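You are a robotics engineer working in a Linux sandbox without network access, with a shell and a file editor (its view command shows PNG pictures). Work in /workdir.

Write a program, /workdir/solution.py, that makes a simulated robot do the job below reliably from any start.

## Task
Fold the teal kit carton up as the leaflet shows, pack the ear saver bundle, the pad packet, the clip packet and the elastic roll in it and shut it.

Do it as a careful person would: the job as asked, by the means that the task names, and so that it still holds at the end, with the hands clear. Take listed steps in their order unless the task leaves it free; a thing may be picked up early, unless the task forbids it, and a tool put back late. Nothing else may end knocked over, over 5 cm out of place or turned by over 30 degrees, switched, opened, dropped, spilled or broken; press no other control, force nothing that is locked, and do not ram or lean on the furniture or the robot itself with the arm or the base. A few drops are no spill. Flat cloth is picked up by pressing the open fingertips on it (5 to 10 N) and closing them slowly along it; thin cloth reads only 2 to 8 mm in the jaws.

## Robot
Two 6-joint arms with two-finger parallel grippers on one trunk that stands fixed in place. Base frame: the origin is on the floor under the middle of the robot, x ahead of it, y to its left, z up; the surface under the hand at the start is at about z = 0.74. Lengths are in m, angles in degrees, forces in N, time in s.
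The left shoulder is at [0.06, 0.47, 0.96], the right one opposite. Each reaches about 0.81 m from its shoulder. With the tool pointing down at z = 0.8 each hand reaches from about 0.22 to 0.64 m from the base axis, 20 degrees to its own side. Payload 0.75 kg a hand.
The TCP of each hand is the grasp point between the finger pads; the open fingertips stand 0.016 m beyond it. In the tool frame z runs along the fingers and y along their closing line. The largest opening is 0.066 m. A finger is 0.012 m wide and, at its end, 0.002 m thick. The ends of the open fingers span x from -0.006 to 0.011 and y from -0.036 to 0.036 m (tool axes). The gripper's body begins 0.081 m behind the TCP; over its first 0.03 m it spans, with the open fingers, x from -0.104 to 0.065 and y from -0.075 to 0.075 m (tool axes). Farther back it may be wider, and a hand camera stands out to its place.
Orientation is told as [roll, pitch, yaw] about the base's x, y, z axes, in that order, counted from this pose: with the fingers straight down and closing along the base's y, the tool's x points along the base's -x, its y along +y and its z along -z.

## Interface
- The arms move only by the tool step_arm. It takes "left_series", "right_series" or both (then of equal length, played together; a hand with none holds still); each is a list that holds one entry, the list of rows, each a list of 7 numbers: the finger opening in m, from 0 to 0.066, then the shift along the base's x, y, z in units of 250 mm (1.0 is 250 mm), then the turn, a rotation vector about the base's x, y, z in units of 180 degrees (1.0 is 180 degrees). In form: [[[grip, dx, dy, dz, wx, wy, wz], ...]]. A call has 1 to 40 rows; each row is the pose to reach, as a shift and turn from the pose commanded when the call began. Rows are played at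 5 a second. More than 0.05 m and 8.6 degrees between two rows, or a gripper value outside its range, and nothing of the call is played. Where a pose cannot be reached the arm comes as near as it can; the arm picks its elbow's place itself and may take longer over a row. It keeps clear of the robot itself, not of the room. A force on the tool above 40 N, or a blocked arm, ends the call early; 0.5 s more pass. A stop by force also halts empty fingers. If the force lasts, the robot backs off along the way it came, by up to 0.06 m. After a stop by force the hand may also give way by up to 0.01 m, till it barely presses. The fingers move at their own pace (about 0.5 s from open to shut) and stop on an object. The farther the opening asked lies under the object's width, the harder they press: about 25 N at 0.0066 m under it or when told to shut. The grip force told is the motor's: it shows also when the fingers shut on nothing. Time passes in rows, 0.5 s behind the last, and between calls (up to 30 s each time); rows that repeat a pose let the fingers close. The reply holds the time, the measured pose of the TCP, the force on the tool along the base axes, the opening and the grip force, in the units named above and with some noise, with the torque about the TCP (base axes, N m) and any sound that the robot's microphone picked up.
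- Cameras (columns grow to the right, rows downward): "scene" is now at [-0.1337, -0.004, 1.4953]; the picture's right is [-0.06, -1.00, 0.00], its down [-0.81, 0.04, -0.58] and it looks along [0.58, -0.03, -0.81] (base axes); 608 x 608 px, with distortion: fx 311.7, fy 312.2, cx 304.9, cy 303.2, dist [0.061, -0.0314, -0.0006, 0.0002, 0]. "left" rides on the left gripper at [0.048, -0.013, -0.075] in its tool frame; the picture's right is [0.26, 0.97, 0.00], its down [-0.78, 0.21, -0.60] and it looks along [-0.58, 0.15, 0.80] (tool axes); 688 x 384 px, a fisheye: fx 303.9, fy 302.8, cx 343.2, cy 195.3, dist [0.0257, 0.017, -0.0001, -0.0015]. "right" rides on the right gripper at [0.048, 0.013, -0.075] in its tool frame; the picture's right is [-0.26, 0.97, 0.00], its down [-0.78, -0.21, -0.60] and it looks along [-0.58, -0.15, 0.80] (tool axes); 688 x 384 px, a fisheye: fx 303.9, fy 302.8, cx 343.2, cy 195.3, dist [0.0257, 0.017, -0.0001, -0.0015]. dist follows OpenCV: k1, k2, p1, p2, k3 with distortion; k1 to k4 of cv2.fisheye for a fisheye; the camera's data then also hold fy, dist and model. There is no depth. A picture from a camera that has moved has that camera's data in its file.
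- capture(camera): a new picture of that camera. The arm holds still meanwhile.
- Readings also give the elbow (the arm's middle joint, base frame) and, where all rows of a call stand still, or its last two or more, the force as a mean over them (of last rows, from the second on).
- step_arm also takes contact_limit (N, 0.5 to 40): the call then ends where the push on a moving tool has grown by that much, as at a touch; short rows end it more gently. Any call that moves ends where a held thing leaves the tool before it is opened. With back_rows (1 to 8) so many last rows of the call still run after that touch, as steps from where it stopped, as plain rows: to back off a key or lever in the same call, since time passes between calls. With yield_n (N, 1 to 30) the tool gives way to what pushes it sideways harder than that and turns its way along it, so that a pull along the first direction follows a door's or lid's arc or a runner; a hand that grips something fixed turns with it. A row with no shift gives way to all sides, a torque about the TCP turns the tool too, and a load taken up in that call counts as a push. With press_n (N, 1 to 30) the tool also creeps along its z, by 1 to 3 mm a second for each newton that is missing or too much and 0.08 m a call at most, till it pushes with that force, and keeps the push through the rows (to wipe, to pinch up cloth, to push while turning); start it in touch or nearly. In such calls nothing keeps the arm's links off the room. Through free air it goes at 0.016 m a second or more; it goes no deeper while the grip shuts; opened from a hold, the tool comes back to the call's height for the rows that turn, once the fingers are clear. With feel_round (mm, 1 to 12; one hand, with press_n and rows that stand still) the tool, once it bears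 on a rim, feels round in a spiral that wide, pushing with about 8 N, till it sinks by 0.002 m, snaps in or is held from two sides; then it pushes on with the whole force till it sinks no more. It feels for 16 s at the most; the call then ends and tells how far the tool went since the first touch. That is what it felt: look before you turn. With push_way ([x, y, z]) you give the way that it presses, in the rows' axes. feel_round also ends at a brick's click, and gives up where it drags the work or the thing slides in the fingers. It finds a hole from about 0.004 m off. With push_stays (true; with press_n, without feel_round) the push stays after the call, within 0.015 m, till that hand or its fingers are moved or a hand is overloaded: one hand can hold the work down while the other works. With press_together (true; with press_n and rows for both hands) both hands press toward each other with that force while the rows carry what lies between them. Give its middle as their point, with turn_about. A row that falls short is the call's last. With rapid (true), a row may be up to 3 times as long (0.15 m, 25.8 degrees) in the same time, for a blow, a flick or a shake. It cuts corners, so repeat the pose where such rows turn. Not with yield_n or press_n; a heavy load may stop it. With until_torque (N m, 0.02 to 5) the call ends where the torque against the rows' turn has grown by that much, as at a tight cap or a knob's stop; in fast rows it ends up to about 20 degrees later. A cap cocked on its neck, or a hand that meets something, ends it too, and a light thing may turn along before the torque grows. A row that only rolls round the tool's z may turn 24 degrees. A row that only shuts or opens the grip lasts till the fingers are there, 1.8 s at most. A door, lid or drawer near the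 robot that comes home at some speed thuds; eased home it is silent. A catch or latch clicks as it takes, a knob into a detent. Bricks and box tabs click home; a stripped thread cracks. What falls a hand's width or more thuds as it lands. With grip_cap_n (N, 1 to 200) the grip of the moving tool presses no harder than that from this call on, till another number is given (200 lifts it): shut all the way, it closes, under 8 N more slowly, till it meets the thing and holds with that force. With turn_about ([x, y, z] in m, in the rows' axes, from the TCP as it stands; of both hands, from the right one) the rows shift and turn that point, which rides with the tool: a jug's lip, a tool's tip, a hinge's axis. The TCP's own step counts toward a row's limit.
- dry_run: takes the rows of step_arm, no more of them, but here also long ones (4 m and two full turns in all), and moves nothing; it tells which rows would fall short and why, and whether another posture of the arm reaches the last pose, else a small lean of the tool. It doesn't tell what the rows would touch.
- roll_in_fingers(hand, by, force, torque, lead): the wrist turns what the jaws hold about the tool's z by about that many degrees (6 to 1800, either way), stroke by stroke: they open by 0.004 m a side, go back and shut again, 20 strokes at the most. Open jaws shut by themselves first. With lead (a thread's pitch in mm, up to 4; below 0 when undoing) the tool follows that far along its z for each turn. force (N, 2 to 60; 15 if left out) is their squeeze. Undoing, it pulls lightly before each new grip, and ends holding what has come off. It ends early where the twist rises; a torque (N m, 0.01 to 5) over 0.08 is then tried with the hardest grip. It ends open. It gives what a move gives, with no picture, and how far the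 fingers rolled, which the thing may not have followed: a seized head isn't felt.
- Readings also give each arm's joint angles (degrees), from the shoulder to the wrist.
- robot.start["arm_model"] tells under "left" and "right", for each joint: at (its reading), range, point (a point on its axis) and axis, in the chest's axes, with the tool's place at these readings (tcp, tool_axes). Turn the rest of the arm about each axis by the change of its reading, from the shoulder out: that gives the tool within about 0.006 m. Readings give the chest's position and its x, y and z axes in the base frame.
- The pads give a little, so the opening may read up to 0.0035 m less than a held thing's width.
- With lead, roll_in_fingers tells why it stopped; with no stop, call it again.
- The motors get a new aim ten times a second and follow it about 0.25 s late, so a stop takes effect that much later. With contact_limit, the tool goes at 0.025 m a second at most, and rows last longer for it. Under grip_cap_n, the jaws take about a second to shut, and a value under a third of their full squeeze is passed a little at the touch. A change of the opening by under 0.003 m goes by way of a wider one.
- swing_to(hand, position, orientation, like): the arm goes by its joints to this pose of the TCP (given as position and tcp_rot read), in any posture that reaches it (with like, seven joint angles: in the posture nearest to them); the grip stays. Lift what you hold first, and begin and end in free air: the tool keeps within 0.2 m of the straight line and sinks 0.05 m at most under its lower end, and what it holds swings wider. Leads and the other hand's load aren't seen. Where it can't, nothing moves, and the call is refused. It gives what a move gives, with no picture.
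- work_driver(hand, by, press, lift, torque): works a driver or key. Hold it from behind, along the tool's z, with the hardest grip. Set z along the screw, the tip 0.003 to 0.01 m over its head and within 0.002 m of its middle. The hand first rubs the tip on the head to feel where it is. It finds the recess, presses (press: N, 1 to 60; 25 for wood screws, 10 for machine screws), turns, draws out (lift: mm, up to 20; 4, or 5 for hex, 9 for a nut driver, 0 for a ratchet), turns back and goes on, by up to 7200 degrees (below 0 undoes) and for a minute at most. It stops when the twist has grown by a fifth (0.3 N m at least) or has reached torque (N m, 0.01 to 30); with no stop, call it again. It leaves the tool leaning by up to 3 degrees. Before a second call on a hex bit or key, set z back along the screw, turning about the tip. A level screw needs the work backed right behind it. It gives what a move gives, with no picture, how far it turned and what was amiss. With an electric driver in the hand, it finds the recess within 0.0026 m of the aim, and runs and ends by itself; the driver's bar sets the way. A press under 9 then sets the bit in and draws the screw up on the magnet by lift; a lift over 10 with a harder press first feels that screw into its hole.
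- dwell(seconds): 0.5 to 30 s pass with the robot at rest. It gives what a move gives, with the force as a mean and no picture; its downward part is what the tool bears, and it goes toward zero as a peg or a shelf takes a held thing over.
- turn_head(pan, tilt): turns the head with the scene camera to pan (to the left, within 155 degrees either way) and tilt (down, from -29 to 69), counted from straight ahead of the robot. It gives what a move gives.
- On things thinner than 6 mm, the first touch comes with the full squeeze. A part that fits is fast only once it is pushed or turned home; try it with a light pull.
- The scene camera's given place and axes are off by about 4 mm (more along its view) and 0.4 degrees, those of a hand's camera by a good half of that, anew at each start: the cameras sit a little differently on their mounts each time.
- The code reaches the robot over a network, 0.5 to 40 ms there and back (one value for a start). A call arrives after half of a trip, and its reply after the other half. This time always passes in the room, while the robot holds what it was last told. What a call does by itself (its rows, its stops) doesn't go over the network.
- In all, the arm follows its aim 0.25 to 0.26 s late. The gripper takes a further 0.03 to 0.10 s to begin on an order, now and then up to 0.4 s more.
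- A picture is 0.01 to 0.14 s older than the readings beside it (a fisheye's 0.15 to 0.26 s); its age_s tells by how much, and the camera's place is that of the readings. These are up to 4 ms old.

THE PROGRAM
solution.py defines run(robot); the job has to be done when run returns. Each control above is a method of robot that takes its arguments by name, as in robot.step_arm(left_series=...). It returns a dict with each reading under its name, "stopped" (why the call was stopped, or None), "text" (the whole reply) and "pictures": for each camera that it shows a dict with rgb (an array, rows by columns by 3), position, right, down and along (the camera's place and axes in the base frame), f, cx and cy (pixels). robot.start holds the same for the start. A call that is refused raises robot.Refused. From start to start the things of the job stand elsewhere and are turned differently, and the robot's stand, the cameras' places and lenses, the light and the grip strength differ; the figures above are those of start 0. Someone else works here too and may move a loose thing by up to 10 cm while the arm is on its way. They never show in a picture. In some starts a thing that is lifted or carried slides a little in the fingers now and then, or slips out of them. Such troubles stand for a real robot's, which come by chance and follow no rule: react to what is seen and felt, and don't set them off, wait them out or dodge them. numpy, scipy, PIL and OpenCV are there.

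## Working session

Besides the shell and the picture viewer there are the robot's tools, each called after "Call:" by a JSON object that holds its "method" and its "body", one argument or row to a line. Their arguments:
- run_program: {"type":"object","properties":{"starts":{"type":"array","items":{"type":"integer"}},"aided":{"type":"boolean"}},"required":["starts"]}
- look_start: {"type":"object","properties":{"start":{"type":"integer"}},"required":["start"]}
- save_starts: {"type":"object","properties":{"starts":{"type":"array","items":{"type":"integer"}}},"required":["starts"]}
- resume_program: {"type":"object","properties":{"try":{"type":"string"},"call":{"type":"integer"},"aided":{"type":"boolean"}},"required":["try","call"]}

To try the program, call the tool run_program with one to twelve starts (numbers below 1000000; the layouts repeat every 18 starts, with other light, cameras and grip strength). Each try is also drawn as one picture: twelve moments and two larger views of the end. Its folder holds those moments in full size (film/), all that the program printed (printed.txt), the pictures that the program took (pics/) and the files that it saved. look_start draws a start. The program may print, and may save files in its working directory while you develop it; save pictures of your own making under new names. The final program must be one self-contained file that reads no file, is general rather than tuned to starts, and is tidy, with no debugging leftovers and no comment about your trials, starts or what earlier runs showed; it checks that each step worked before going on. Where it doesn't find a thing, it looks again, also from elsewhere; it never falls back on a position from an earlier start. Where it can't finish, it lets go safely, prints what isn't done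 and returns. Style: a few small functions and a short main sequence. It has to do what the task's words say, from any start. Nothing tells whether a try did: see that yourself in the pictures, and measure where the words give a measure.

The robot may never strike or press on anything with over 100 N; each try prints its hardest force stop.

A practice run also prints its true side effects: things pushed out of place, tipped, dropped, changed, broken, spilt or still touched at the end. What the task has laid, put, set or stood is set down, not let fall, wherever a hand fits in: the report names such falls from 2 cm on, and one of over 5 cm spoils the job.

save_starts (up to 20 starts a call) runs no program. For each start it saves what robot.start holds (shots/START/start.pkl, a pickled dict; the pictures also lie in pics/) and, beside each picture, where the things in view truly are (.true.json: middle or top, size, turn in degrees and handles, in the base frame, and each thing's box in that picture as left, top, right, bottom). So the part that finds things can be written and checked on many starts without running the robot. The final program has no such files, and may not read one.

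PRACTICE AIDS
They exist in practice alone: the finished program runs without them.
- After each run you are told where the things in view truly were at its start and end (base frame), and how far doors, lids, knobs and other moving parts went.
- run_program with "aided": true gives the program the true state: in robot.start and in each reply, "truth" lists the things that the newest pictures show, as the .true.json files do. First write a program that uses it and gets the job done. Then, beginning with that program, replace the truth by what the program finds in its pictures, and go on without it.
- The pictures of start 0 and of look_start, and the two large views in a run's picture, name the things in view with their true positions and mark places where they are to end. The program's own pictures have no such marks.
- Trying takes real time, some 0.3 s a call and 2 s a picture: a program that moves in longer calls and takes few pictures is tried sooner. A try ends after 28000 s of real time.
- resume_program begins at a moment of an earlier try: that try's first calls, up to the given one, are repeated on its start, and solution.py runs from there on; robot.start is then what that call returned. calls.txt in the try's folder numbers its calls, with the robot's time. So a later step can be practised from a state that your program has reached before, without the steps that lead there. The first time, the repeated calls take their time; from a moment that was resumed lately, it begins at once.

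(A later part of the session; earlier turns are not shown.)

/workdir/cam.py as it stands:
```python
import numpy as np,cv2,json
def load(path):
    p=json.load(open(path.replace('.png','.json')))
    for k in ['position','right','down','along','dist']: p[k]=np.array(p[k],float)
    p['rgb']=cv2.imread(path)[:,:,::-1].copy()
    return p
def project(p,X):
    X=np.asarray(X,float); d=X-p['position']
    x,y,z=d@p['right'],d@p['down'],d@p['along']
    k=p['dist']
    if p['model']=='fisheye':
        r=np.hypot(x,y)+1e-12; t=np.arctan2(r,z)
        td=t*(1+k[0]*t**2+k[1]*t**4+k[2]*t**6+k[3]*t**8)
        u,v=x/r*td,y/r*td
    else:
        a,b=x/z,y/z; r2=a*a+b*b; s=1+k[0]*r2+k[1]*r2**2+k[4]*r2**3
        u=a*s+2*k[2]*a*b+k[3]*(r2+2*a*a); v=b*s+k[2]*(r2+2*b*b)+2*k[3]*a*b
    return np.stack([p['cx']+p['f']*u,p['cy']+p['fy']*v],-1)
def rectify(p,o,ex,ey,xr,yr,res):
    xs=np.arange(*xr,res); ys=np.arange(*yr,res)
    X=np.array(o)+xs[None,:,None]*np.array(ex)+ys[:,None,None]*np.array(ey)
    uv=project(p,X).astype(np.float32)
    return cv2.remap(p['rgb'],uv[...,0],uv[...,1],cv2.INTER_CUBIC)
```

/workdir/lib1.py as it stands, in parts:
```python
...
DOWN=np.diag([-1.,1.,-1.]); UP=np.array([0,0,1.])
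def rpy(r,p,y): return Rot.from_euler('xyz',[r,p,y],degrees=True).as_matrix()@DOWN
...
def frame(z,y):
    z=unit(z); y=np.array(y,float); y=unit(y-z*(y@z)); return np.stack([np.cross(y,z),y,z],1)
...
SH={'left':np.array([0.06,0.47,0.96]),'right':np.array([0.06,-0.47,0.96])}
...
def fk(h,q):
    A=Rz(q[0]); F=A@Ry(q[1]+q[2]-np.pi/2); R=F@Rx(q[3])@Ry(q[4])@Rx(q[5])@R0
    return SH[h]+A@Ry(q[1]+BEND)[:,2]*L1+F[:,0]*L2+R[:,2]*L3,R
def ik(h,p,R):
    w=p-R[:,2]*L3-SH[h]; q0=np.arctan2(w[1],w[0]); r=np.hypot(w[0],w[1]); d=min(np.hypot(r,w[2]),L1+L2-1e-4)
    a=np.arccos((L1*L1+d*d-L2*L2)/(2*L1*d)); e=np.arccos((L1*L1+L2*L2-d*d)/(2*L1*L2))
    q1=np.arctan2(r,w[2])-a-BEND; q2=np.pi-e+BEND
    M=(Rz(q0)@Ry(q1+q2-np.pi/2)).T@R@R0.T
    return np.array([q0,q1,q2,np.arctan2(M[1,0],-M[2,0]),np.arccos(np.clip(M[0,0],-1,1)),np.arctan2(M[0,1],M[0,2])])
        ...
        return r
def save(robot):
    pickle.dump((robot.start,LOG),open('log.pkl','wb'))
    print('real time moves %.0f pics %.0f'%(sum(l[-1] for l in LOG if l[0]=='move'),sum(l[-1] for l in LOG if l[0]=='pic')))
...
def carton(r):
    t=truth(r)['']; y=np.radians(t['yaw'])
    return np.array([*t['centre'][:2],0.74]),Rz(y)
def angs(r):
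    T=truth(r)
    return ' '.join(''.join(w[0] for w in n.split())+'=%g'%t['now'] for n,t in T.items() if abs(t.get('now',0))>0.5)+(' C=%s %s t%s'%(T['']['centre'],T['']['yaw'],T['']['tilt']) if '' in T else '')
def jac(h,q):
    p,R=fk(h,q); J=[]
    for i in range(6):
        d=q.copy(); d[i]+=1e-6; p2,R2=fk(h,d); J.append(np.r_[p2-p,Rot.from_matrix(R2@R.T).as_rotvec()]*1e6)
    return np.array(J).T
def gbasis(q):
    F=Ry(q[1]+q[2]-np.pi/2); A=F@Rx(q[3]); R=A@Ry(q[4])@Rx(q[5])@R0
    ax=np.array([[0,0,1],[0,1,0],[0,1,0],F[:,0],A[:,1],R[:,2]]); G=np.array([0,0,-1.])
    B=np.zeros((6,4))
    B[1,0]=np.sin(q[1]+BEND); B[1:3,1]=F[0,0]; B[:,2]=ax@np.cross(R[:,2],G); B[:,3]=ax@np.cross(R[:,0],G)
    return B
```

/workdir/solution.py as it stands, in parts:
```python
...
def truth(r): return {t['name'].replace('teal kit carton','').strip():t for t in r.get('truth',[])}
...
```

View /workdir/pics/a.png

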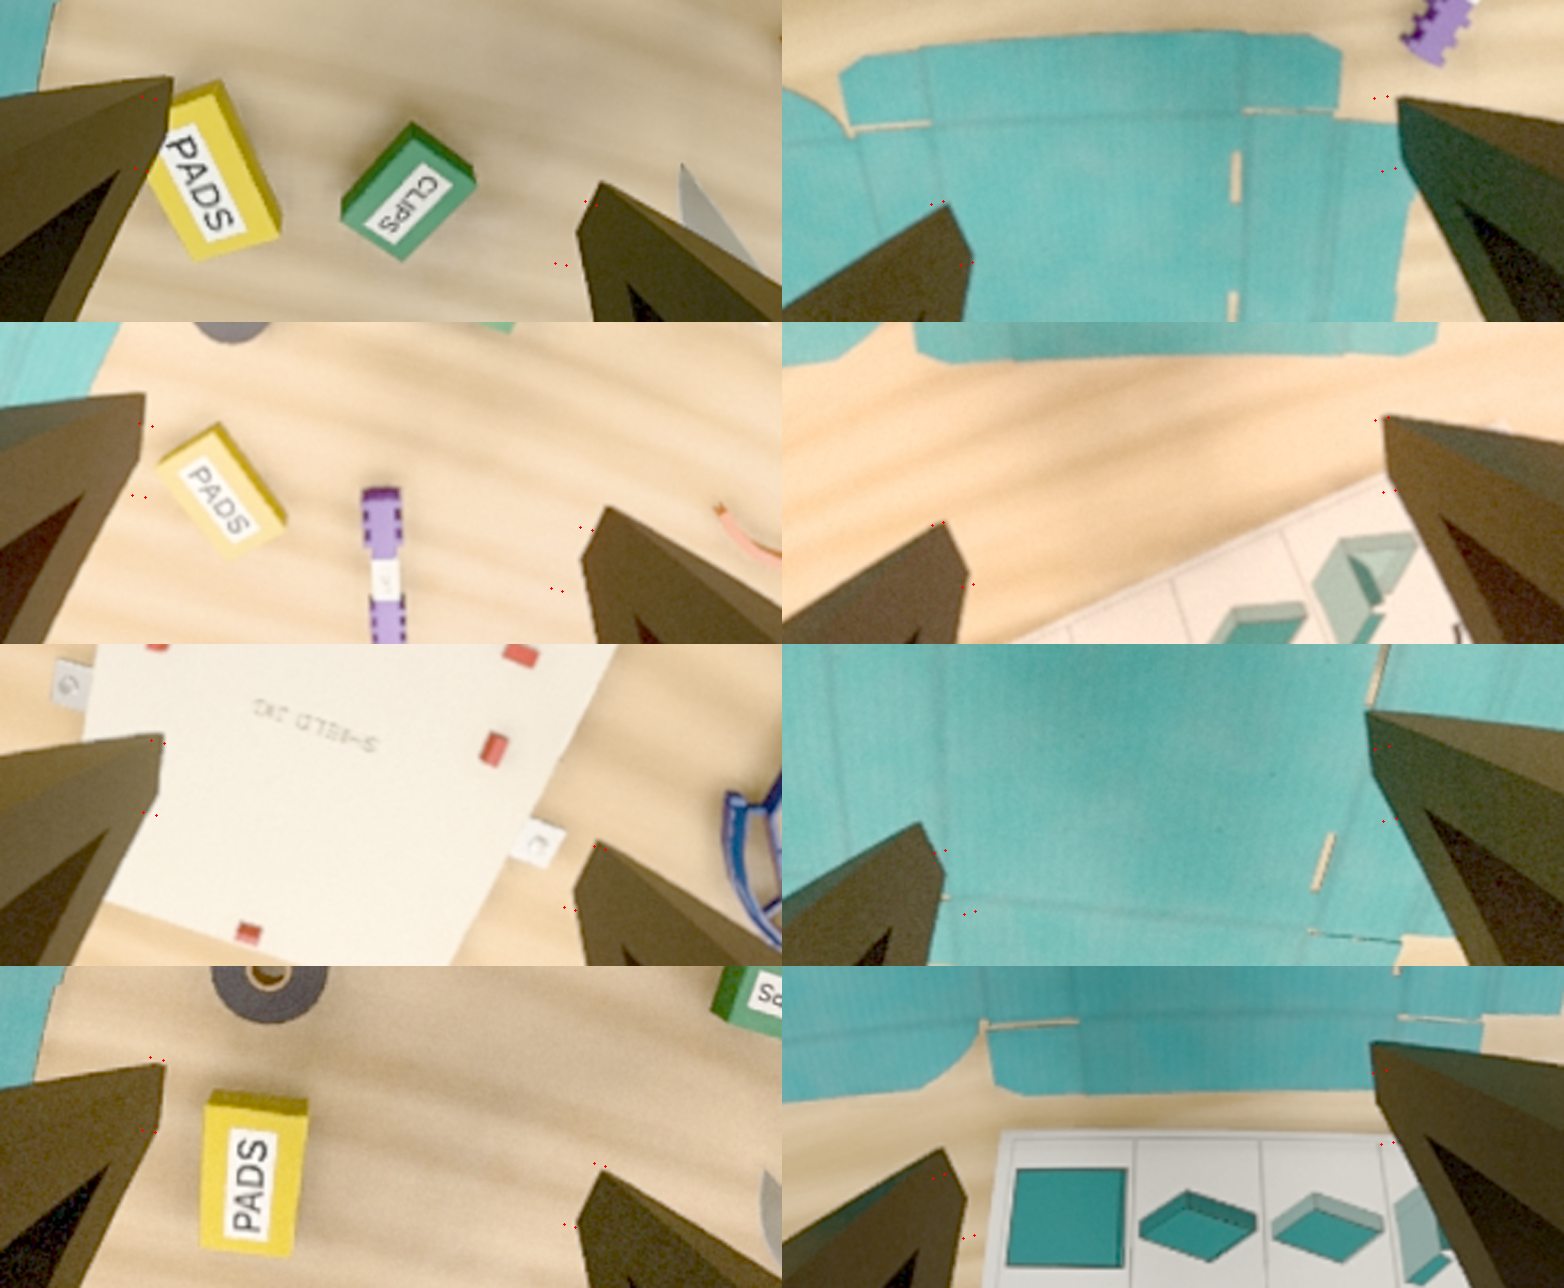

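```bash
cd /workdir; python3 - <<'E'
s=open('lib1.py').read()
a=s.index('FRIC='); b=s.index('def save(')
new='''KP=np.array([43,265,227,78,37,10.4])
def trail(q,s):
    B=gbasis(q); g1=B[1,:3]@[1.03,0.78,0.12]; g2=B[2,:3]@[0,0.38,0.21]
    return np.radians(np.array([0,g1,g2,0.19*B[3,2],0.13*B[4,2],0])-s*[0.16,0.57+0.42*g1,0.4+0.09*g2,0.14,0.23,0.19])
LOG=[]; OUT=open('out.txt','w') if __name__!='lib2' else None
def say(*a): print(*a,file=OUT,flush=True)
np.set_printoptions(suppress=True,linewidth=200,precision=1)
def K(p,R,g=0.0,side=0,F=(0,0,0),x=0.0):
    """key: tip point p of finger side (-1,0,1)"""
    return dict(p=np.array(p,float),R=R,g=g,t=np.array([x,side*g/2,0.016]),F=np.array(F,float))
def tcp(k): return k['p']-k['R']@k['t'],k['R']
def between(a,b,v=0.03,w=7,n=None):
    pa=a['p']+a['R']@(b['t']-a['t']); rv=Rot.from_matrix(b['R']@a['R'].T).as_rotvec()
    n=n or int(max(np.linalg.norm(b['p']-pa)/v,np.linalg.norm(tcp(b)[0]-tcp(a)[0])/0.03,np.degrees(np.linalg.norm(rv))/w,np.linalg.norm(b['F']-a['F'])/5))+1
    return [dict(b,p=pa+(b['p']-pa)*f,R=Rot.from_rotvec(rv*f).as_matrix()@a['R'],F=a['F']+(b['F']-a['F'])*f) for f in np.arange(1,n+1)/n]
def chain(a,keys,**kw):
    out=[]
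    for k in keys: out+=between(a,k,**kw); a=k
    return out
class Bot:
    def __init__(s,robot,off):
        s.robot=robot; s.r=robot.start; s.cmd={}; s.aim={}; s.off={h:np.radians(off[h]) for h in off}
        for h in SH: s.sync(h)
    def sync(s,h):
        p,R=s.pose(h); s.aim[h]=K(p+R[:,2]*0.016,R,min(0.066,max(0,s.r[h+'_width']))); q=ik(h,*pose(s.r,h)); s.cmd[h]=fk(h,q-trail(q,np.zeros(6)))
    def pose(s,h): return fk(h,ik(h,*pose(s.r,h))+s.off[h])
    def tip(s,h,side=0):
        p,R=s.pose(h); return p+R@[0,side*s.r[h+'_width']/2,0.016]
    def log(s,t): LOG.append(('move',dict(s.cmd),{k:v for k,v in s.r.items() if k!='pictures'},dict(s.aim),time.time()-t))
    def swing(s,h,k):
        t=time.time(); q=ik(h,*tcp(k))-s.off[h]; p,R=fk(h,q-trail(q,np.zeros(6)))
        s.r=s.robot.swing_to(hand=h,position=list(map(float,p)),orientation=list(map(float,Rot.from_matrix(R@DOWN).as_euler('xyz',degrees=True))))
        s.aim[h]=dict(k,g=s.aim[h]['g']); s.cmd[h]=(p,R); s.log(t)
    def play(s,paths,settle=True,**kw):
        n=max(len(v) for v in paths.values()); C={}
        for h,v in paths.items():
            v=v+[v[-1]]*(n-len(v)+2*settle)
            Q=np.array([ik(h,*tcp(k)) for k in [s.aim[h]]+v])
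            if np.degrees(Q[:,2].min())<25 or np.degrees(Q[:,4].max())>124 or np.degrees(abs(Q[:,5]).max())>173 or np.degrees(Q[:,4].min())<8: say('LIMIT',h,np.degrees(Q.min(0)),np.degrees(Q.max(0)))
            sg=np.clip(np.diff(Q,axis=0)/np.radians(0.03),-1,1)
            if settle: sg[-2]=sg[-3]
            C[h]=[]
            for q,d,k in zip(Q[1:],sg,v):
                push=jac(h,q).T@np.r_[k['F'],np.cross(k['R']@k['t'],k['F'])]/KP if k['F'].any() else 0
                C[h].append((*fk(h,q-s.off[h]-trail(q,d)+push),k['g']))
            s.aim[h]=v[-1]
        n=len(C[h])
        for i in range(0,n,40):
            a={}
            for h,v in C.items():
                v=v[i:i+40]; p0,R_0=s.cmd[h]
                a[h+'_series']=[[[float(g),*map(float,(p-p0)/0.25),*map(float,Rot.from_matrix(R@R_0.T).as_rotvec()/np.pi)] for p,R,g in v]]
                s.cmd[h]=v[-1][:2]
            t=time.time(); s.r=s.robot.step_arm(**a,**kw); s.log(t)
            for k in s.r:
                if k not in s.robot.start and 'allow' not in k: say('   ',k,s.r[k])
            if s.r['stopped']:
                say('STOP',s.r['stopped'])
                for h in paths: s.sync(h)
                break
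        return s.r
    def go(s,h,*keys,v=0.025,w=6,hold=0,**kw):
        l=chain(s.aim[h],keys or [s.aim[h]],v=v,w=w)
        return s.play({h:l+[l[-1]]*hold},**kw)
    def pic(s,c):
        t=time.time(); r=s.robot.capture(camera=c)
        LOG.append(('pic',c,r,{k:v for k,v in s.r.items() if k!='pictures'},time.time()-t))
        return r
    def rep(s,h,tag=''):
        p,R=s.pose(h); k=s.aim[h]
        say(len(LOG),s.r['clock'],tag,h[0],'err',(p+R@k['t']-k['p'])*1000,Rot.from_matrix(R@k['R'].T).as_rotvec(degrees=True),'F',np.array(s.r[h+'_contact_force']).round(),'g %.1f %.0f'%(s.r[h+'_width']*1000,s.r[h+'_grip_force']),angs(s.r))
'''
open('lib2.py','w').write(s[:a]+new+s[b:])
E
cat > e5.py <<'E'
OFF={'left':[0.84,-0.27,0.21,-1.79,1.38,1.02],'right':[1.4,-0.3,0.2,-2.74,-0.84,0.5]}
def run(robot):
    try: main(robot)
    finally: save(robot)
def main(robot):
    b=Bot(robot,OFF); h='right'
    b.swing('left',K([0.3,0.35,1.0],rpy(0,0,0)))
    b.swing('right',K([0.4,-0.3,0.95],rpy(0,0,0)))
    b.pic('scene')
    for sx,tops in ((1,(10,20,30,45)),(-1,(10,25))):
        o,C=carton(b.r); n=C[:,0]*sx; H=o+C@[0.0965*sx,0.05,0.003]
        def key(phi,dz=0,F=0,g=0.066,gc=None):
            c,s=np.cos(np.radians(phi)),np.sin(np.radians(phi))
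            k=K(H-n*0.007+UP*dz,frame(n*s-UP*c,(n*c+UP*s)*sx),g,-sx,-UP*F)
            if gc is not None: k['g']=gc
            return k
        b.go(h,key(-2,0.05)); b.go(h,key(-2,0.004),v=0.01); b.rep(h,'above')
        b.go(h,key(-2,0,3),v=0.002); b.rep(h,'touch')
        b.go(h,key(-2,0,12)); b.rep(h,'press'); b.pic(h)
        b.go(h,key(-2,0,12,0.062,0.05),hold=4,grip_cap_n=5); b.rep(h,'squeeze')
        g=b.r[h+'_width']
        for a in tops:
            b.go(h,key(a,0,12,g,0.05),w=2); b.rep(h,'roll %d'%a)
        b.pic(h)
        b.go(h,key(a,0,12,0.066),hold=3); b.rep(h,'open')
        b.go(h,key(a,0,0),key(a,0.06,0),v=0.01); b.rep(h,'up')
        b.go(h,key(0,0.09,0)); b.rep(h,'up')
        b.go(h,hold=10); b.rep(h,'wait')
E
cat lib2.py e5.py > solution.py
```

```text
(no output)
```

Call:
{"method": "run_program", "body": {
  "starts": [7],
  "aided": true
}}

```text
start 7: the program ran to its end; ended at 57 s after 31 calls; force stops 0; side effects: none; picture: runs/009_start7/film.png
truly, at the start (base frame, m): teal kit carton middle [0.392, -0.112, 0.741], turned 157.0 degrees; ear saver bundle middle [0.268, 0.258, 0.75], turned 41.0 degrees; teal kit carton inside top [0.392, -0.113, 0.743], turned 157.0 degrees; pad packet middle [0.545, 0.148, 0.751], turned -6.0 degrees; clip packet middle [0.456, 0.219, 0.751], turned -101.0 degrees; elastic roll middle [0.308, 0.144, 0.75], turned 180.0 degrees; teal kit carton right side middle [0.279, -0.064, 0.741], turned to 0.0 degrees (shut 90.0, open 0.0); teal kit carton right front ear middle [0.329, 0.054, 0.741], turned to -0.0 degrees (shut 90.0, open 0.0); shield visor middle [0.499, 0.49, 0.82], turned -93.0 degrees; wide pad middle [0.245, 0.38, 0.749], turned -85.0 degrees;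 teal kit carton front wall middle [0.442, 0.006, 0.741], turned to -0.0 degrees (shut 90.0, open 0.0); chin guard middle [0.391, 0.49, 0.747], turned -88.0 degrees; teal kit carton right back ear middle [0.229, -0.182, 0.741], turned to 0.0 degrees (shut 90.0, open 0.0); teal kit carton wall top middle [0.454, 0.034, 0.741], turned to -0.0 degrees (shut 90.0, open 0.0); wide pad middle [0.245, 0.45, 0.749], turned -88.0 degrees; teal kit carton inner wall middle [0.465, 0.061, 0.741], turned to 0.0 degrees (shut 90.0, open 0.0)
truly, at the end (base frame, m): teal kit carton middle [0.392, -0.109, 0.741], turned 157.0 degrees; ear saver bundle middle [0.268, 0.258, 0.75], turned 41.0 degrees; teal kit carton inside top [0.392, -0.111, 0.743], turned 157.0 degrees; pad packet middle [0.545, 0.148, 0.751], turned -6.0 degrees; clip packet middle [0.456, 0.219, 0.751], turned -101.0 degrees; elastic roll middle [0.308, 0.144, 0.75], turned 180.0 degrees; teal kit carton left side middle [0.506, -0.157, 0.742], turned to 0.7 degrees (shut 90.0, open 0.0); teal kit carton left back ear middle [0.456, -0.274, 0.742], turned to 0.1 degrees (shut 90.0, open 0.0); teal kit carton back wall middle [0.343, -0.227, 0.741], turned to -0.0 degrees (shut 90.0, open 0.0); teal kit carton left front ear middle [0.555, -0.039, 0.742], turned to 0.3 degrees (shut 90.0, open 0.0); leaflet middle [0.719, -0.234, 0.873], turned -105.0 degrees; teal kit carton left lid wing middle [0.398, -0.388, 0.742], turned to 0.0 degrees (shut 90.0, open 0.0); teal kit carton front wall middle [0.442, 0.009, 0.742], turned to 0.4 degrees (shut 90.0, open 0.0); teal kit carton lid middle [0.295, -0.341, 0.741], turned to 0.0 degrees (shut 90.0, open 0.0); teal kit carton wall top middle [0.453, 0.037,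 0.742], turned to -0.0 degrees (shut 90.0, open 0.0); teal kit carton right side middle [0.279, -0.061, 0.742], turned to 0.7 degrees (shut 90.0, open 0.0)
truly, parts that move: teal kit carton right side turns from 90 (shut) to 0 (open) degrees: 0 at the start, 0 to 0.7 on the way, 0.7 at the end; teal kit carton right front ear turns from 90 (shut) to 0 (open) degrees: -0 at the start, -0 to 0.3 on the way, 0.3 at the end; teal kit carton front wall turns from 90 (shut) to 0 (open) degrees: -0 at the start, -0 to 0.5 on the way, 0.4 at the end; teal kit carton right back ear turns from 90 (shut) to 0 (open) degrees: 0 at the start, 0 to 0.1 on the way, 0.1 at the end; teal kit carton wall top turns from 90 (shut) to 0 (open) degrees: -0 at the start, -0 to -0 on the way, -0 at the end; teal kit carton inner wall turns from 90 (shut) to 0 (open) degrees: 0 at the start, 0 to 0 on the way, 0 at the end; teal kit carton left back ear turns from 90 (shut) to 0 (open) degrees: 0 at the start, 0 to 0.1 on the way, 0.1 at the end; teal kit carton back wall turns from 90 (shut) to 0 (open) degrees: -0 at the start, -0 to 0.1 on the way, -0 at the end
real time moves 74 pics 9
```

```bash
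cd /workdir; cat $(ls -d runs/* | tail -1)/out.txt
```

```text
5 8.1 above r err [ 0.2 -0.9 -0.6] [-0.1  0.2  0. ] F [-1. -1. -2.] g 66.0 0  C=[0.392, -0.112, 0.741] 157.0 t0
6 9.6 touch r err [1.1 0.  2.4] [ 0.1 -0.1 -0.3] F [1. 0. 5.] g 66.0 0  C=[0.393, -0.111, 0.741] 157.0 t0
    left_mean force [7.08, -4.05, 1.46]
    right_mean force [0.49, 0.23, 9.81]
7 10.9 press r err [1.2 0.2 2.4] [ 0.2 -0.2 -0.2] F [ 1.  0. 10.] g 66.0 0  C=[0.393, -0.111, 0.741] 157.0 t0
    left_mean force [6.75, -4.07, 0.9]
    right_mean force [0.54, -0.89, 9.6]
9 12.9 squeeze r err [ 1.4 -0.2  2.3] [ 0.1 -0.2  0. ] F [1. 0. 9.] g 59.5 6  C=[0.392, -0.111, 0.741] 157.0 t0
10 15.8 roll 10 r err [ 2.5 -0.7  1.7] [ 0.1 -0.2  0.1] F [ 8.  6. 12.] g 49.9 0 rs=0.7 C=[0.39, -0.11, 0.741] 157.0 t0
11 17.7 roll 20 r err [ 2.1 -0.5  1.2] [-0.  -0.4 -0.1] F [ 5.  4. 11.] g 49.9 0 rs=0.7 C=[0.39, -0.11, 0.741] 157.0 t0
12 19.6 roll 30 r err [ 2.2 -0.4  0.8] [-0.1 -0.5 -0.4] F [ 1.  0. 12.] g 49.0 0 rs=0.7 C=[0.39, -0.11, 0.741] 157.0 t0
13 22.2 roll 45 r err [ 2.5 -0.2 -0.2] [-0.5 -0.9 -0.9] F [-3. -4. 14.] g 48.0 0 rs=0.7 C=[0.39, -0.11, 0.741] 157.0 t0
    left_mean force [4.41, -2.75, -0.14]
    right_mean force [-0.69, -0.79, 15.63]
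15 24.0 open r err [1.8 2.  3. ] [-0.  -0.9 -0.8] F [-2. -1. 16.] g 63.6 0 rs=0.7 C=[0.393, -0.109, 0.741] 157.0 t0
16 26.8 up r err [-0.8 -0.3  0.1] [ 0.1 -0.1  0.3] F [ 6.  4. -2.] g 66.0 0 rs=0.7 C=[0.392, -0.109, 0.741] 157.0 t0
17 29.4 up r err [0.6 0.8 0.2] [0.2 0.1 0.1] F [ 1.  2. -3.] g 66.0 0 rs=0.7 C=[0.392, -0.109, 0.741] 157.0 t0
    left_mean force [3.56, -2.12, -0.44]
    right_mean force [0.95, 1.61, -2.2]
18 32.5 wait r err [0.6 0.7 0.4] [0.2 0.1 0.1] F [ 2.  0. -2.] g 66.0 0 rs=0.7 C=[0.392, -0.109, 0.741] 157.0 t0
20 37.4 above r err [-1.7 -0.3 -0.4] [-0.   0.1 -0. ] F [-7. -4. -1.] g 66.0 0 rs=0.7 C=[0.392, -0.109, 0.741] 157.0 t0
21 38.9 touch r err [-0.9 -0.1  2.6] [ 0.1 -0.1  0.2] F [-10.  -5.   1.] g 66.0 0 rs=0.7 C=[0.392, -0.109, 0.741] 157.0 t0
    left_mean force [2.85, -1.56, -0.48]
    right_mean force [7.11, 4.07, 13.05]
22 40.2 press r err [-0.6 -0.1  2.5] [ 0.1 -0.2  0.2] F [ 9.  5. 14.] g 66.0 0 rs=0.7 C=[0.392, -0.109, 0.741] 157.0 t0
    left_mean force [2.94, -1.63, -0.48]
    right_mean force [1.69, 0.87, 11.89]
24 42.2 squeeze r err [0.1 0.1 2.3] [ 0.2 -0.2  0.3] F [-5. -2. 12.] g 60.5 6 rs=0.7 C=[0.393, -0.109, 0.741] 157.0 t0
25 44.6 roll 10 r err [-2.7  1.2  1.7] [0.2 0.3 0.2] F [ 3.  4. 11.] g 50.6 0 ls=0.7 rs=0.7 C=[0.394, -0.11, 0.741] 157.0 t0
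26 47.1 roll 25 r err [-2.3  0.9  0.8] [ 0.2  0.2 -0. ] F [ 3.  5. 10.] g 50.4 0 ls=0.7 rs=0.7 C=[0.394, -0.11, 0.741] 157.0 t0
    left_mean force [2.5, -1.41, -0.3]
    right_mean force [2.68, 2.95, 11.1]
28 48.9 open r err [-0.8  0.3  2.9] [ 0.4 -0.2  0.2] F [ 3.  3. 11.] g 65.0 0 ls=0.7 rs=0.7 C=[0.392, -0.109, 0.741] 157.0 t0
29 51.6 up r err [0.6 0.8 1.1] [ 0.2 -0.1  0.2] F [ 3.  2. -2.] g 66.0 0 ls=0.7 rs=0.7 C=[0.392, -0.109, 0.741] 157.0 t0
30 53.6 up r err [-0.2  0.   0.2] [ 0.  -0.   0.1] F [ 4.  3. -1.] g 66.0 0 ls=0.7 rs=0.7 C=[0.392, -0.109, 0.741] 157.0 t0
    left_mean force [2.11, -0.98, -0.21]
    right_mean force [3.57, 2.24, -0.27]
31 56.7 wait r err [-0.1 -0.1  0.3] [ 0.1 -0.1  0.1] F [4. 1. 1.] g 66.0 0 ls=0.7 rs=0.7 C=[0.392, -0.109, 0.741] 157.0 t0
```

```bash
cd /workdir; cat > t.py <<'E'
from vis0 import *
np.set_printoptions(suppress=True,linewidth=200,precision=1)
st,L=pickle.load(open('runs/009_start7/log.pkl','rb')); ims=[]
for l in L:
    if l[0]=='pic' and l[1]!='scene':
        pic=l[2]['pictures'][l[1]]
        ims.append(pic['rgb'][::-1,::-1,::-1])
z=[cv2.resize((255*(i[190:290,200:460]/255.)**0.6).astype('uint8'),(1376,529),interpolation=cv2.INTER_CUBIC) for i in (ims[0],ims[2])]
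cv2.imwrite('pics/a.png',np.vstack([np.hstack(ims[:2])]+z))
E
python3 t.py
```

```text
(no output)
```

View /workdir/pics/a.png

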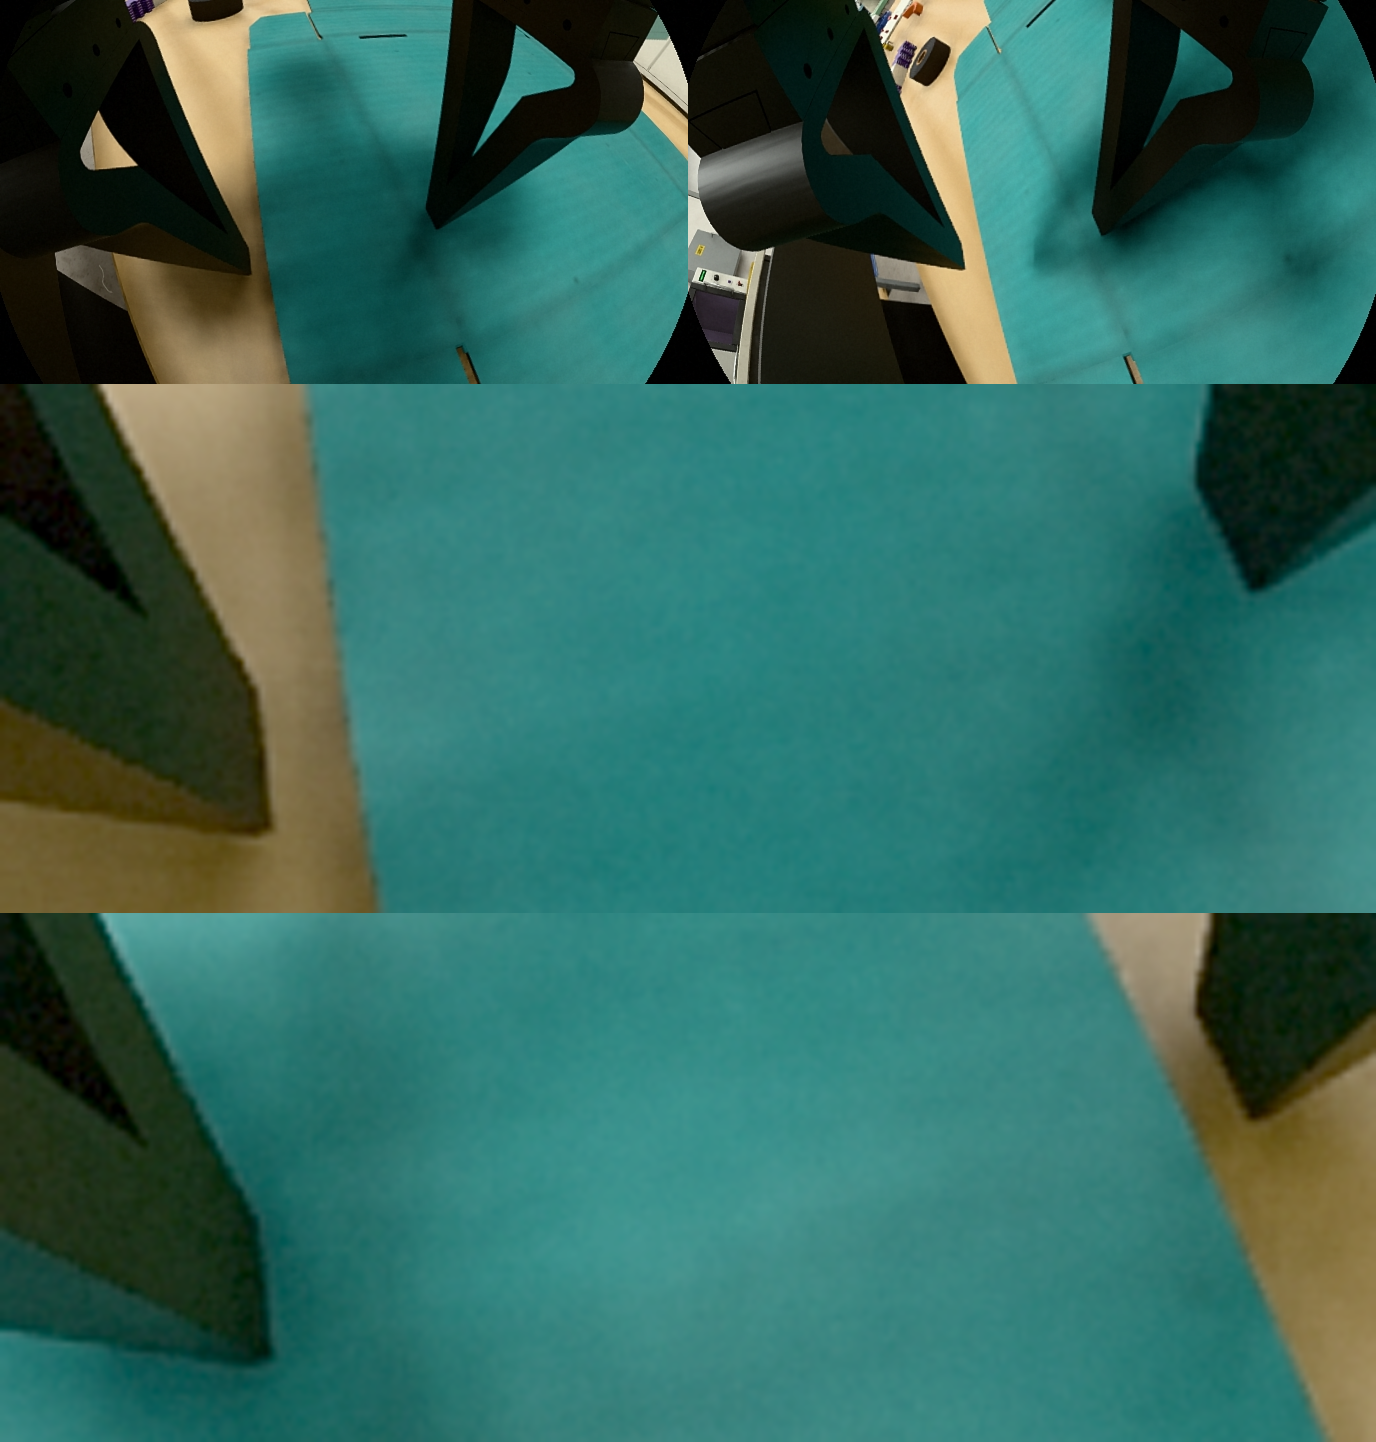

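```bash
cd /workdir; sed -i "s/and 'allow' not in k/and 'allow' not in k and 'mean' not in k/" lib2.py
cat > e5.py <<'E'
OFF={'left':[0.84,-0.27,0.21,-1.79,1.38,1.02],'right':[1.4,-0.3,0.2,-2.74,-0.84,0.5]}
def run(robot):
    try: main(robot)
    finally: save(robot)
def main(robot):
    b=Bot(robot,OFF); h='right'
    b.swing('right',K([0.33,-0.12,0.85],rpy(0,0,60)))
    b.pic('scene')
    for sx,p0,cap,F in ((1,-5,8,14),(1,-5,16,24)):
        o,C=carton(b.r); n=C[:,0]*sx; H=o+C@[0.0965*sx,0.05,0.005]
        def key(phi,dz=0,F=0,g=0.066,gc=None):
            c,s=np.cos(np.radians(phi)),np.sin(np.radians(phi))
            k=K(H-n*0.007+UP*(dz+max(0,-s*g-0.003)),frame(n*s-UP*c,(n*c+UP*s)*sx),g,-sx,-UP*F)
            if gc is not None: k['g']=gc
            return k
        b.go(h,key(p0,0.03)); b.go(h,key(p0,0.004),v=0.01); b.rep(h,'above')
        b.go(h,key(p0,0,4),v=0.002); b.rep(h,'touch')
        b.go(h,key(p0,0,4,0.06,0.06),hold=2,grip_cap_n=cap); b.rep(h,'close')
        b.go(h,key(-3,0,F,0.06,0.06),hold=2); b.rep(h,'press')
        b.go(h,key(-3,0,F,0.06,0.05),hold=2); b.rep(h,'squeeze')
        g=b.r[h+'_width']
        for a in (-2,-1,0,1,2,4,8,15,30):
            b.go(h,key(a,0,F,g,0.05),w=1); b.rep(h,'roll %d'%a)
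            if b.r[h+'_width']<0.052: break
        b.go(h,key(a,0,4,0.066),hold=3); b.rep(h,'open')
        b.go(h,key(a,0,0),key(a,0.04,0),v=0.01); b.rep(h,'up')
E
cat lib2.py e5.py > solution.py
```

```text
(no output)
```

Call:
{"method": "run_program", "body": {
  "starts": [7],
  "aided": true
}}

```text
start 7: the program ran to its end; ended at 69 s after 35 calls; force stops 1, the hardest at 40 N; side effects: none; picture: runs/010_start7/film.png
truly, at the start (base frame, m): teal kit carton middle [0.392, -0.112, 0.741], turned 157.0 degrees; ear saver bundle middle [0.268, 0.258, 0.75], turned 41.0 degrees; teal kit carton inside top [0.392, -0.113, 0.743], turned 157.0 degrees; pad packet middle [0.545, 0.148, 0.751], turned -6.0 degrees; clip packet middle [0.456, 0.219, 0.751], turned -101.0 degrees; elastic roll middle [0.308, 0.144, 0.75], turned 180.0 degrees; teal kit carton right side middle [0.279, -0.064, 0.741], turned to 0.0 degrees (shut 90.0, open 0.0); teal kit carton right front ear middle [0.329, 0.054, 0.741], turned to -0.0 degrees (shut 90.0, open 0.0); shield visor middle [0.499, 0.49, 0.82], turned -93.0 degrees; wide pad middle [0.245, 0.38, 0.749], turned -85.0 degrees; teal kit carton front wall middle [0.442, 0.006, 0.741], turned to -0.0 degrees (shut 90.0, open 0.0); chin guard middle [0.391, 0.49, 0.747], turned -88.0 degrees; teal kit carton right back ear middle [0.229, -0.182, 0.741], turned to 0.0 degrees (shut 90.0, open 0.0); teal kit carton wall top middle [0.454, 0.034, 0.741], turned to -0.0 degrees (shut 90.0, open 0.0); wide pad middle [0.245, 0.45, 0.749], turned -88.0 degrees; teal kit carton inner wall middle [0.465, 0.061, 0.741], turned to 0.0 degrees (shut 90.0, open 0.0)
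truly, at the end (base frame, m): teal kit carton middle [0.4, -0.115, 0.741], turned 157.0 degrees; ear saver bundle middle [0.268, 0.258, 0.75], turned 41.0 degrees; teal kit carton inside top [0.399, -0.117, 0.743], turned 157.0 degrees; pad packet middle [0.545, 0.148, 0.751], turned -6.0 degrees; clip packet middle [0.456, 0.219, 0.751], turned -101.0 degrees; elastic roll middle [0.308, 0.144, 0.75], turned 180.0 degrees; teal kit carton right side middle [0.286, -0.068, 0.746], turned to 10.0 degrees (shut 90.0, open 0.0); teal kit carton right back ear middle [0.237, -0.185, 0.746], turned to 0.2 degrees (shut 90.0, open 0.0); teal kit carton back wall middle [0.35, -0.233, 0.741], turned to 0.0 degrees (shut 90.0, open 0.0); teal kit carton right front ear middle [0.336, 0.05, 0.746], turned to -0.0 degrees (shut 90.0, open 0.0); teal kit carton right lid wing middle [0.197, -0.306, 0.742], turned to 0.1 degrees (shut 90.0, open 0.0); teal kit carton front wall middle [0.449, 0.003, 0.742], turned to 0.4 degrees (shut 90.0, open 0.0); teal kit carton lid middle [0.302, -0.347, 0.742], turned to -0.0 degrees (shut 90.0, open 0.0); teal kit carton wall top middle [0.461, 0.031, 0.742], turned to -0.1 degrees (shut 90.0, open 0.0); teal kit carton left side middle [0.513, -0.163, 0.741], turned to -0.0 degrees (shut 90.0, open 0.0); teal kit carton left back ear middle [0.464, -0.28, 0.742], turned to 0.1 degrees (shut 90.0, open 0.0)
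truly, parts that move: teal kit carton right side turns from 90 (shut) to 0 (open) degrees: 0 at the start, 0 to 18.7 on the way, 10 at the end; teal kit carton right front ear turns from 90 (shut) to 0 (open) degrees: -0 at the start, -0 to -0 on the way, -0 at the end; teal kit carton front wall turns from 90 (shut) to 0 (open) degrees: -0 at the start, -0 to 0.5 on the way, 0.4 at the end; teal kit carton right back ear turns from 90 (shut) to 0 (open) degrees: 0 at the start, 0 to 0.2 on the way, 0.2 at the end; teal kit carton wall top turns from 90 (shut) to 0 (open) degrees: -0 at the start, -0.1 to -0 on the way, -0.1 at the end; teal kit carton inner wall turns from 90 (shut) to 0 (open) degrees: 0 at the start, 0 to 0 on the way, 0 at the end; teal kit carton back wall turns from 90 (shut) to 0 (open) degrees: -0 at the start, -0 to 0.2 on the way, 0 at the end; teal kit carton left side turns from 90 (shut) to 0 (open) degrees: 0 at the start, 0 to 0 on the way, -0 at the end
real time moves 112 pics 2
```

```bash
cd /workdir; cat $(ls -d runs/* | tail -1)/out.txt
```

```text
4 5.2 above r err [ 0.3 -0.8 -0.4] [-0.  -0.   0.1] F [ 2.  2. -2.] g 66.0 0  C=[0.392, -0.112, 0.741] 157.0 t0
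5 6.7 touch r err [-0.1 -0.6  0.5] [-0.1  0.1  0.4] F [2. 2. 3.] g 66.0 0  C=[0.392, -0.112, 0.741] 157.0 t0
6 8.2 close r err [-1.6 -0.4  0.5] [-0.   0.2  0.2] F [-4. -3.  1.] g 60.5 0  C=[0.392, -0.112, 0.741] 157.0 t0
7 10.2 press r err [-1.2 -0.4  0.3] [-0.   0.2 -0.1] F [ 6.  9. 11.] g 60.2 0  C=[0.392, -0.112, 0.741] 157.0 t0
8 16.5 squeeze r err [-1.5 -0.4  0.3] [-0.1  0.2 -0.1] F [-2. -2.  9.] g 55.7 7  C=[0.392, -0.112, 0.741] 157.0 t0
9 17.9 roll -2 r err [-3.4  0.5  0.2] [-0.   0.2  0. ] F [ 1.  6. 13.] g 55.7 7 rs=1.1 C=[0.392, -0.112, 0.741] 157.0 t0
10 19.2 roll -1 r err [-3.9  0.6  0.3] [-0.   0.3  0.1] F [-4.  1. 10.] g 54.7 4 rs=2.3 C=[0.392, -0.112, 0.741] 157.0 t0
11 20.9 roll 0 r err [-3.6 -0.1  0.5] [-0.1  0.3  0.2] F [-0.  5. 12.] g 54.5 8 rs=3.3 C=[0.392, -0.112, 0.741] 157.0 t0
12 22.2 roll 1 r err [-3.7 -0.2  0.4] [-0.2  0.3  0.2] F [ 3.  9. 14.] g 53.5 5 rs=4.3 C=[0.393, -0.112, 0.741] 157.0 t0
13 23.4 roll 2 r err [-3.8 -0.2  0.4] [-0.2  0.1  0.2] F [-4. -4. 11.] g 53.5 5 rs=5.1 C=[0.393, -0.112, 0.741] 157.0 t0
14 24.9 roll 4 r err [-3.8 -0.2  0.2] [-0.3  0.3  0.2] F [-1.  3. 13.] g 53.3 5 rs=7.2 C=[0.393, -0.112, 0.741] 157.0 t0
15 27.1 roll 8 r err [-3.9  0.   0.3] [-0.5  0.5  0.1] F [-0.  3. 12.] g 53.3 8 rs=11.1 C=[0.393, -0.112, 0.741] 157.0 t0
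16 29.5 roll 15 r err [-2.4 -0.7 -0.1] [-0.2  0.1 -0. ] F [-5. -4. 13.] g 49.4 0  C=[0.393, -0.112, 0.741] 157.0 t0
17 31.6 open r err [-0.5 -0.3  0.7] [-0.   0.1 -0.3] F [2. 3. 4.] g 65.8 0  C=[0.397, -0.113, 0.741] 157.0 t0
18 33.8 up r err [ 0.5  0.8 -0. ] [ 0.  -0.  -0.1] F [ 3.  4. -1.] g 66.0 0  C=[0.397, -0.113, 0.741] 157.0 t0
20 37.2 above r err [-1.  -0.5  0.4] [-0.2  0.2  0.2] F [ 0. -1. -1.] g 66.0 0  C=[0.397, -0.113, 0.741] 157.0 t0
21 38.8 touch r err [-0.6 -0.3  0.7] [-0.1  0.1  0.1] F [1. 2. 4.] g 66.0 0  C=[0.397, -0.113, 0.741] 157.0 t0
22 40.3 close r err [-2.4  2.4  0.6] [ 0.3 -0.   0.4] F [-3. -2.  1.] g 60.2 1  C=[0.397, -0.113, 0.741] 157.0 t0
23 42.7 press r err [-1.8  0.6  0.1] [ 0.2  0.3 -0.6] F [ 2.  8. 18.] g 59.8 0  C=[0.397, -0.113, 0.741] 157.0 t0
24 49.0 squeeze r err [-1.1  0.1  0.1] [ 0.2  0.1 -0.3] F [ 3.  4. 18.] g 56.4 14  C=[0.396, -0.113, 0.741] 157.0 t0
25 50.3 roll -2 r err [-2.9  0.7  0.3] [ 0.2  0.1 -0.3] F [ 1.  8. 19.] g 56.4 13 rs=1.2 C=[0.396, -0.113, 0.741] 157.0 t0
26 52.0 roll -1 r err [-3.3  0.4  0.1] [ 0.2  0.2 -0.2] F [-1.  3. 16.] g 55.0 14 rs=2.4 C=[0.396, -0.114, 0.741] 157.0 t0
27 53.3 roll 0 r err [-3.4  0.2 -0. ] [ 0.   0.  -0.1] F [-1.  5. 20.] g 55.0 14 rs=3.2 C=[0.396, -0.114, 0.741] 157.0 t0
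28 54.5 roll 1 r err [-3.4  0.4  0.2] [ 0.   0.1 -0. ] F [-3. -1. 15.] g 55.0 13 rs=4.4 C=[0.396, -0.114, 0.741] 157.0 t0
29 55.8 roll 2 r err [-3.4  0.2  0.1] [-0.2  0.3  0. ] F [-1.  4. 20.] g 54.7 13 rs=5.4 C=[0.396, -0.114, 0.741] 157.0 t0
30 57.4 roll 4 r err [-3.2 -0.   0.2] [-0.1  0.2  0. ] F [-0.  6. 18.] g 54.7 13 rs=7.5 C=[0.396, -0.114, 0.741] 157.0 t0
31 59.1 roll 8 r err [-3.5  0.1  0.2] [0.  0.2 0.1] F [ 1.  5. 19.] g 54.7 12 rs=11.6 C=[0.396, -0.114, 0.741] 157.0 t0
32 61.5 roll 15 r err [-3.6 -0.   0.2] [-0.1 -0.   0.1] F [-5. -0. 21.] g 54.2 12 rs=18.7 C=[0.396, -0.114, 0.741] 157.0 t0
    stops so far 1, the hardest at 40 N
    stopped in row 16 (right hand) the force on the tool passed its limit at 40 N (the readings are from after the stop); the commanded pose is now the measured one
STOP stopped in row 16 (right hand): the force on the tool passed its limit at 40 N (the readings are from after the stop); the commanded pose is now the measured one
33 65.2 roll 30 r err [0. 0. 0.] [0. 0. 0.] F [3. 2. 0.] g 56.4 0 rs=10 C=[0.398, -0.114, 0.741] 157.0 t0
    stops so far 1, the hardest at 40 N
34 66.9 open r err [-0.1  1.9  1.3] [ 0.1 -0.7 -0.1] F [-2.  1.  8.] g 65.0 0 rs=10 C=[0.4, -0.114, 0.741] 157.0 t0
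    stops so far 1, the hardest at 40 N
35 69.0 up r err [-0.9 -1.7 -2.7] [-0.2 -0.2  0. ] F [-3. -2. -1.] g 66.0 0 rs=10 C=[0.4, -0.115, 0.741] 157.0 t0
```

```bash
cd /workdir; cat > t.py <<'E'
from vis0 import *
from cam import load
import glob
ims=[]
for f in [sorted(glob.glob('runs/005_start7/pics/*_right.png'))[-1],sorted(glob.glob('runs/005_start7/pics/*_left.png'))[-1],sorted(glob.glob('runs/009_start7/pics/*_right.png'))[2],'shots/7/pics/000_scene.png']:
    p=load(f); im=(255*(p['rgb'][:,:,::-1]/255.)**0.5).astype('uint8').copy()
    for x,z,c in ((0.175,0.83,(0,0,255)),(0.19,0.8,(0,255,0)),(0.175,0.78,(255,0,0))):
        for u,v in project(p,[[x,y,z] for y in np.arange(-0.6,0.6,0.01)]): cv2.circle(im,(int(u),int(v)),1,c,-1)
    ims.append(cv2.copyMakeBorder(im[-384:],0,0,0,688-im.shape[1],0))
cv2.imwrite('pics/a.png',np.vstack([np.hstack(ims[:2]),np.hstack(ims[2:])]))
E
python3 t.py
sed -i "s/and 'mean' not in k/and 'mean' not in k and 'stop' not in k/" lib2.py
cat > e5.py <<'E'
OFF={'left':[0.84,-0.27,0.21,-1.79,1.38,1.02],'right':[1.4,0.0,0.1,-2.74,-0.84,0.5]}
def run(robot):
    try: main(robot)
    finally: save(robot)
def main(robot):
    b=Bot(robot,OFF); h='right'
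    b.swing('right',K([0.33,-0.12,0.85],rpy(0,0,60)))
    b.swing('left',K([0.36,0.15,0.88],rpy(0,-20,-55)))
    b.pic('scene')
    sx,p0,cap,F=1,-5,14,18
    o,C=carton(b.r); n=C[:,0]*sx; H=o+C@[0.0965*sx,0.06,0.003]
    def key(phi,dz=0,F=0,g=0.066,gc=None,d=0.008):
        c,s=np.cos(np.radians(phi)),np.sin(np.radians(phi))
        k=K(H-n*d+UP*(dz+max(0,-s*g-0.003)),frame(n*s-UP*c,(n*c+UP*s)*sx),g,-sx,-UP*F)
        if gc is not None: k['g']=gc
        return k
    b.go(h,key(p0,0.03)); b.go(h,key(p0,0.004),v=0.01); b.rep(h,'above')
    b.go(h,key(-3,0,F),v=0.002); b.rep(h,'press')
    b.go(h,key(-3,0,F,0.06,0.04),grip_cap_n=cap); b.rep(h,'squeeze')
    g=b.r[h+'_width']
    for a in (10,20,30,40,50):
        b.go(h,key(a,0,F if a<30 else 14,g,0.04),w=3); b.rep(h,'roll %d'%a)
        if b.r[h+'_width']<0.045: break
    b.pic(h)
    b.go(h,key(a,0.002,0,g,0.066),hold=3); b.rep(h,'open')
    b.go(h,key(a,0.05,0),v=0.01); b.rep(h,'up')
    b.go(h,key(0,0.08,0),v=0.01); b.rep(h,'up')
    o,C=carton(b.r); n=C[:,0]*sx; H=o+C@[0.0965*sx,0.08,0.0015]
    Rl=rpy(0,-30,-75)
    b.go('left',K(o+C@[0.02,-0.04,0.08],Rl),K(o+C@[0.02,-0.04,0.01],Rl))
    b.go('left',K(o+C@[0.02,-0.04,0.003],Rl),K(o+C@[0.02,-0.04,0.003],Rl,F=-UP*14),v=0.003); b.rep('left','hold')
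    def sw(th,out=0.0):
        c,s=np.cos(np.radians(th)),np.sin(np.radians(th)); be=np.radians(np.clip(th-100,-12,30))
        R=frame(n*np.sin(be)-UP*np.cos(be),n*sx)
        return K(H+(n*c+UP*s)*0.053+R[:,2]*0.01+R[:,1]*sx*out,R,0.066,sx)
    def sw(th,out=0.0):
        c,s=np.cos(np.radians(th)),np.sin(np.radians(th)); be=np.radians(np.clip(th-115,-25,20))
        R=frame(n*np.sin(be)-UP*np.cos(be)-C[:,1]*0.3,n*sx)
        return K(H+(n*c+UP*s)*0.053+R[:,2]*0.012+R[:,1]*sx*(out+0.006),R,0.0)
    th=truth(b.r)['right side']['now']
    k=sw(th,0.008); b.go(h,dict(k,p=k['p']+UP*0.06),k); b.rep(h,'behind'); b.pic('left')
    for top in (70,90,110,130,145):
        b.go(h,*[sw(t) for t in np.linspace(th,top,int((top-th)/7)+2)]); b.rep(h,'sweep %d'%top)
        b.go(h,*[sw(t) for t in np.linspace(top,top-55,6)]); b.rep(h,'back')
        b.go(h,hold=15); b.rep(h,'wait'); th=top-55
    b.pic('left'); b.pic('scene')
    b.r=robot.dwell(seconds=20); b.rep(h,'wait')
E
cat lib2.py e5.py > solution.py
```

```text
(no output)
```

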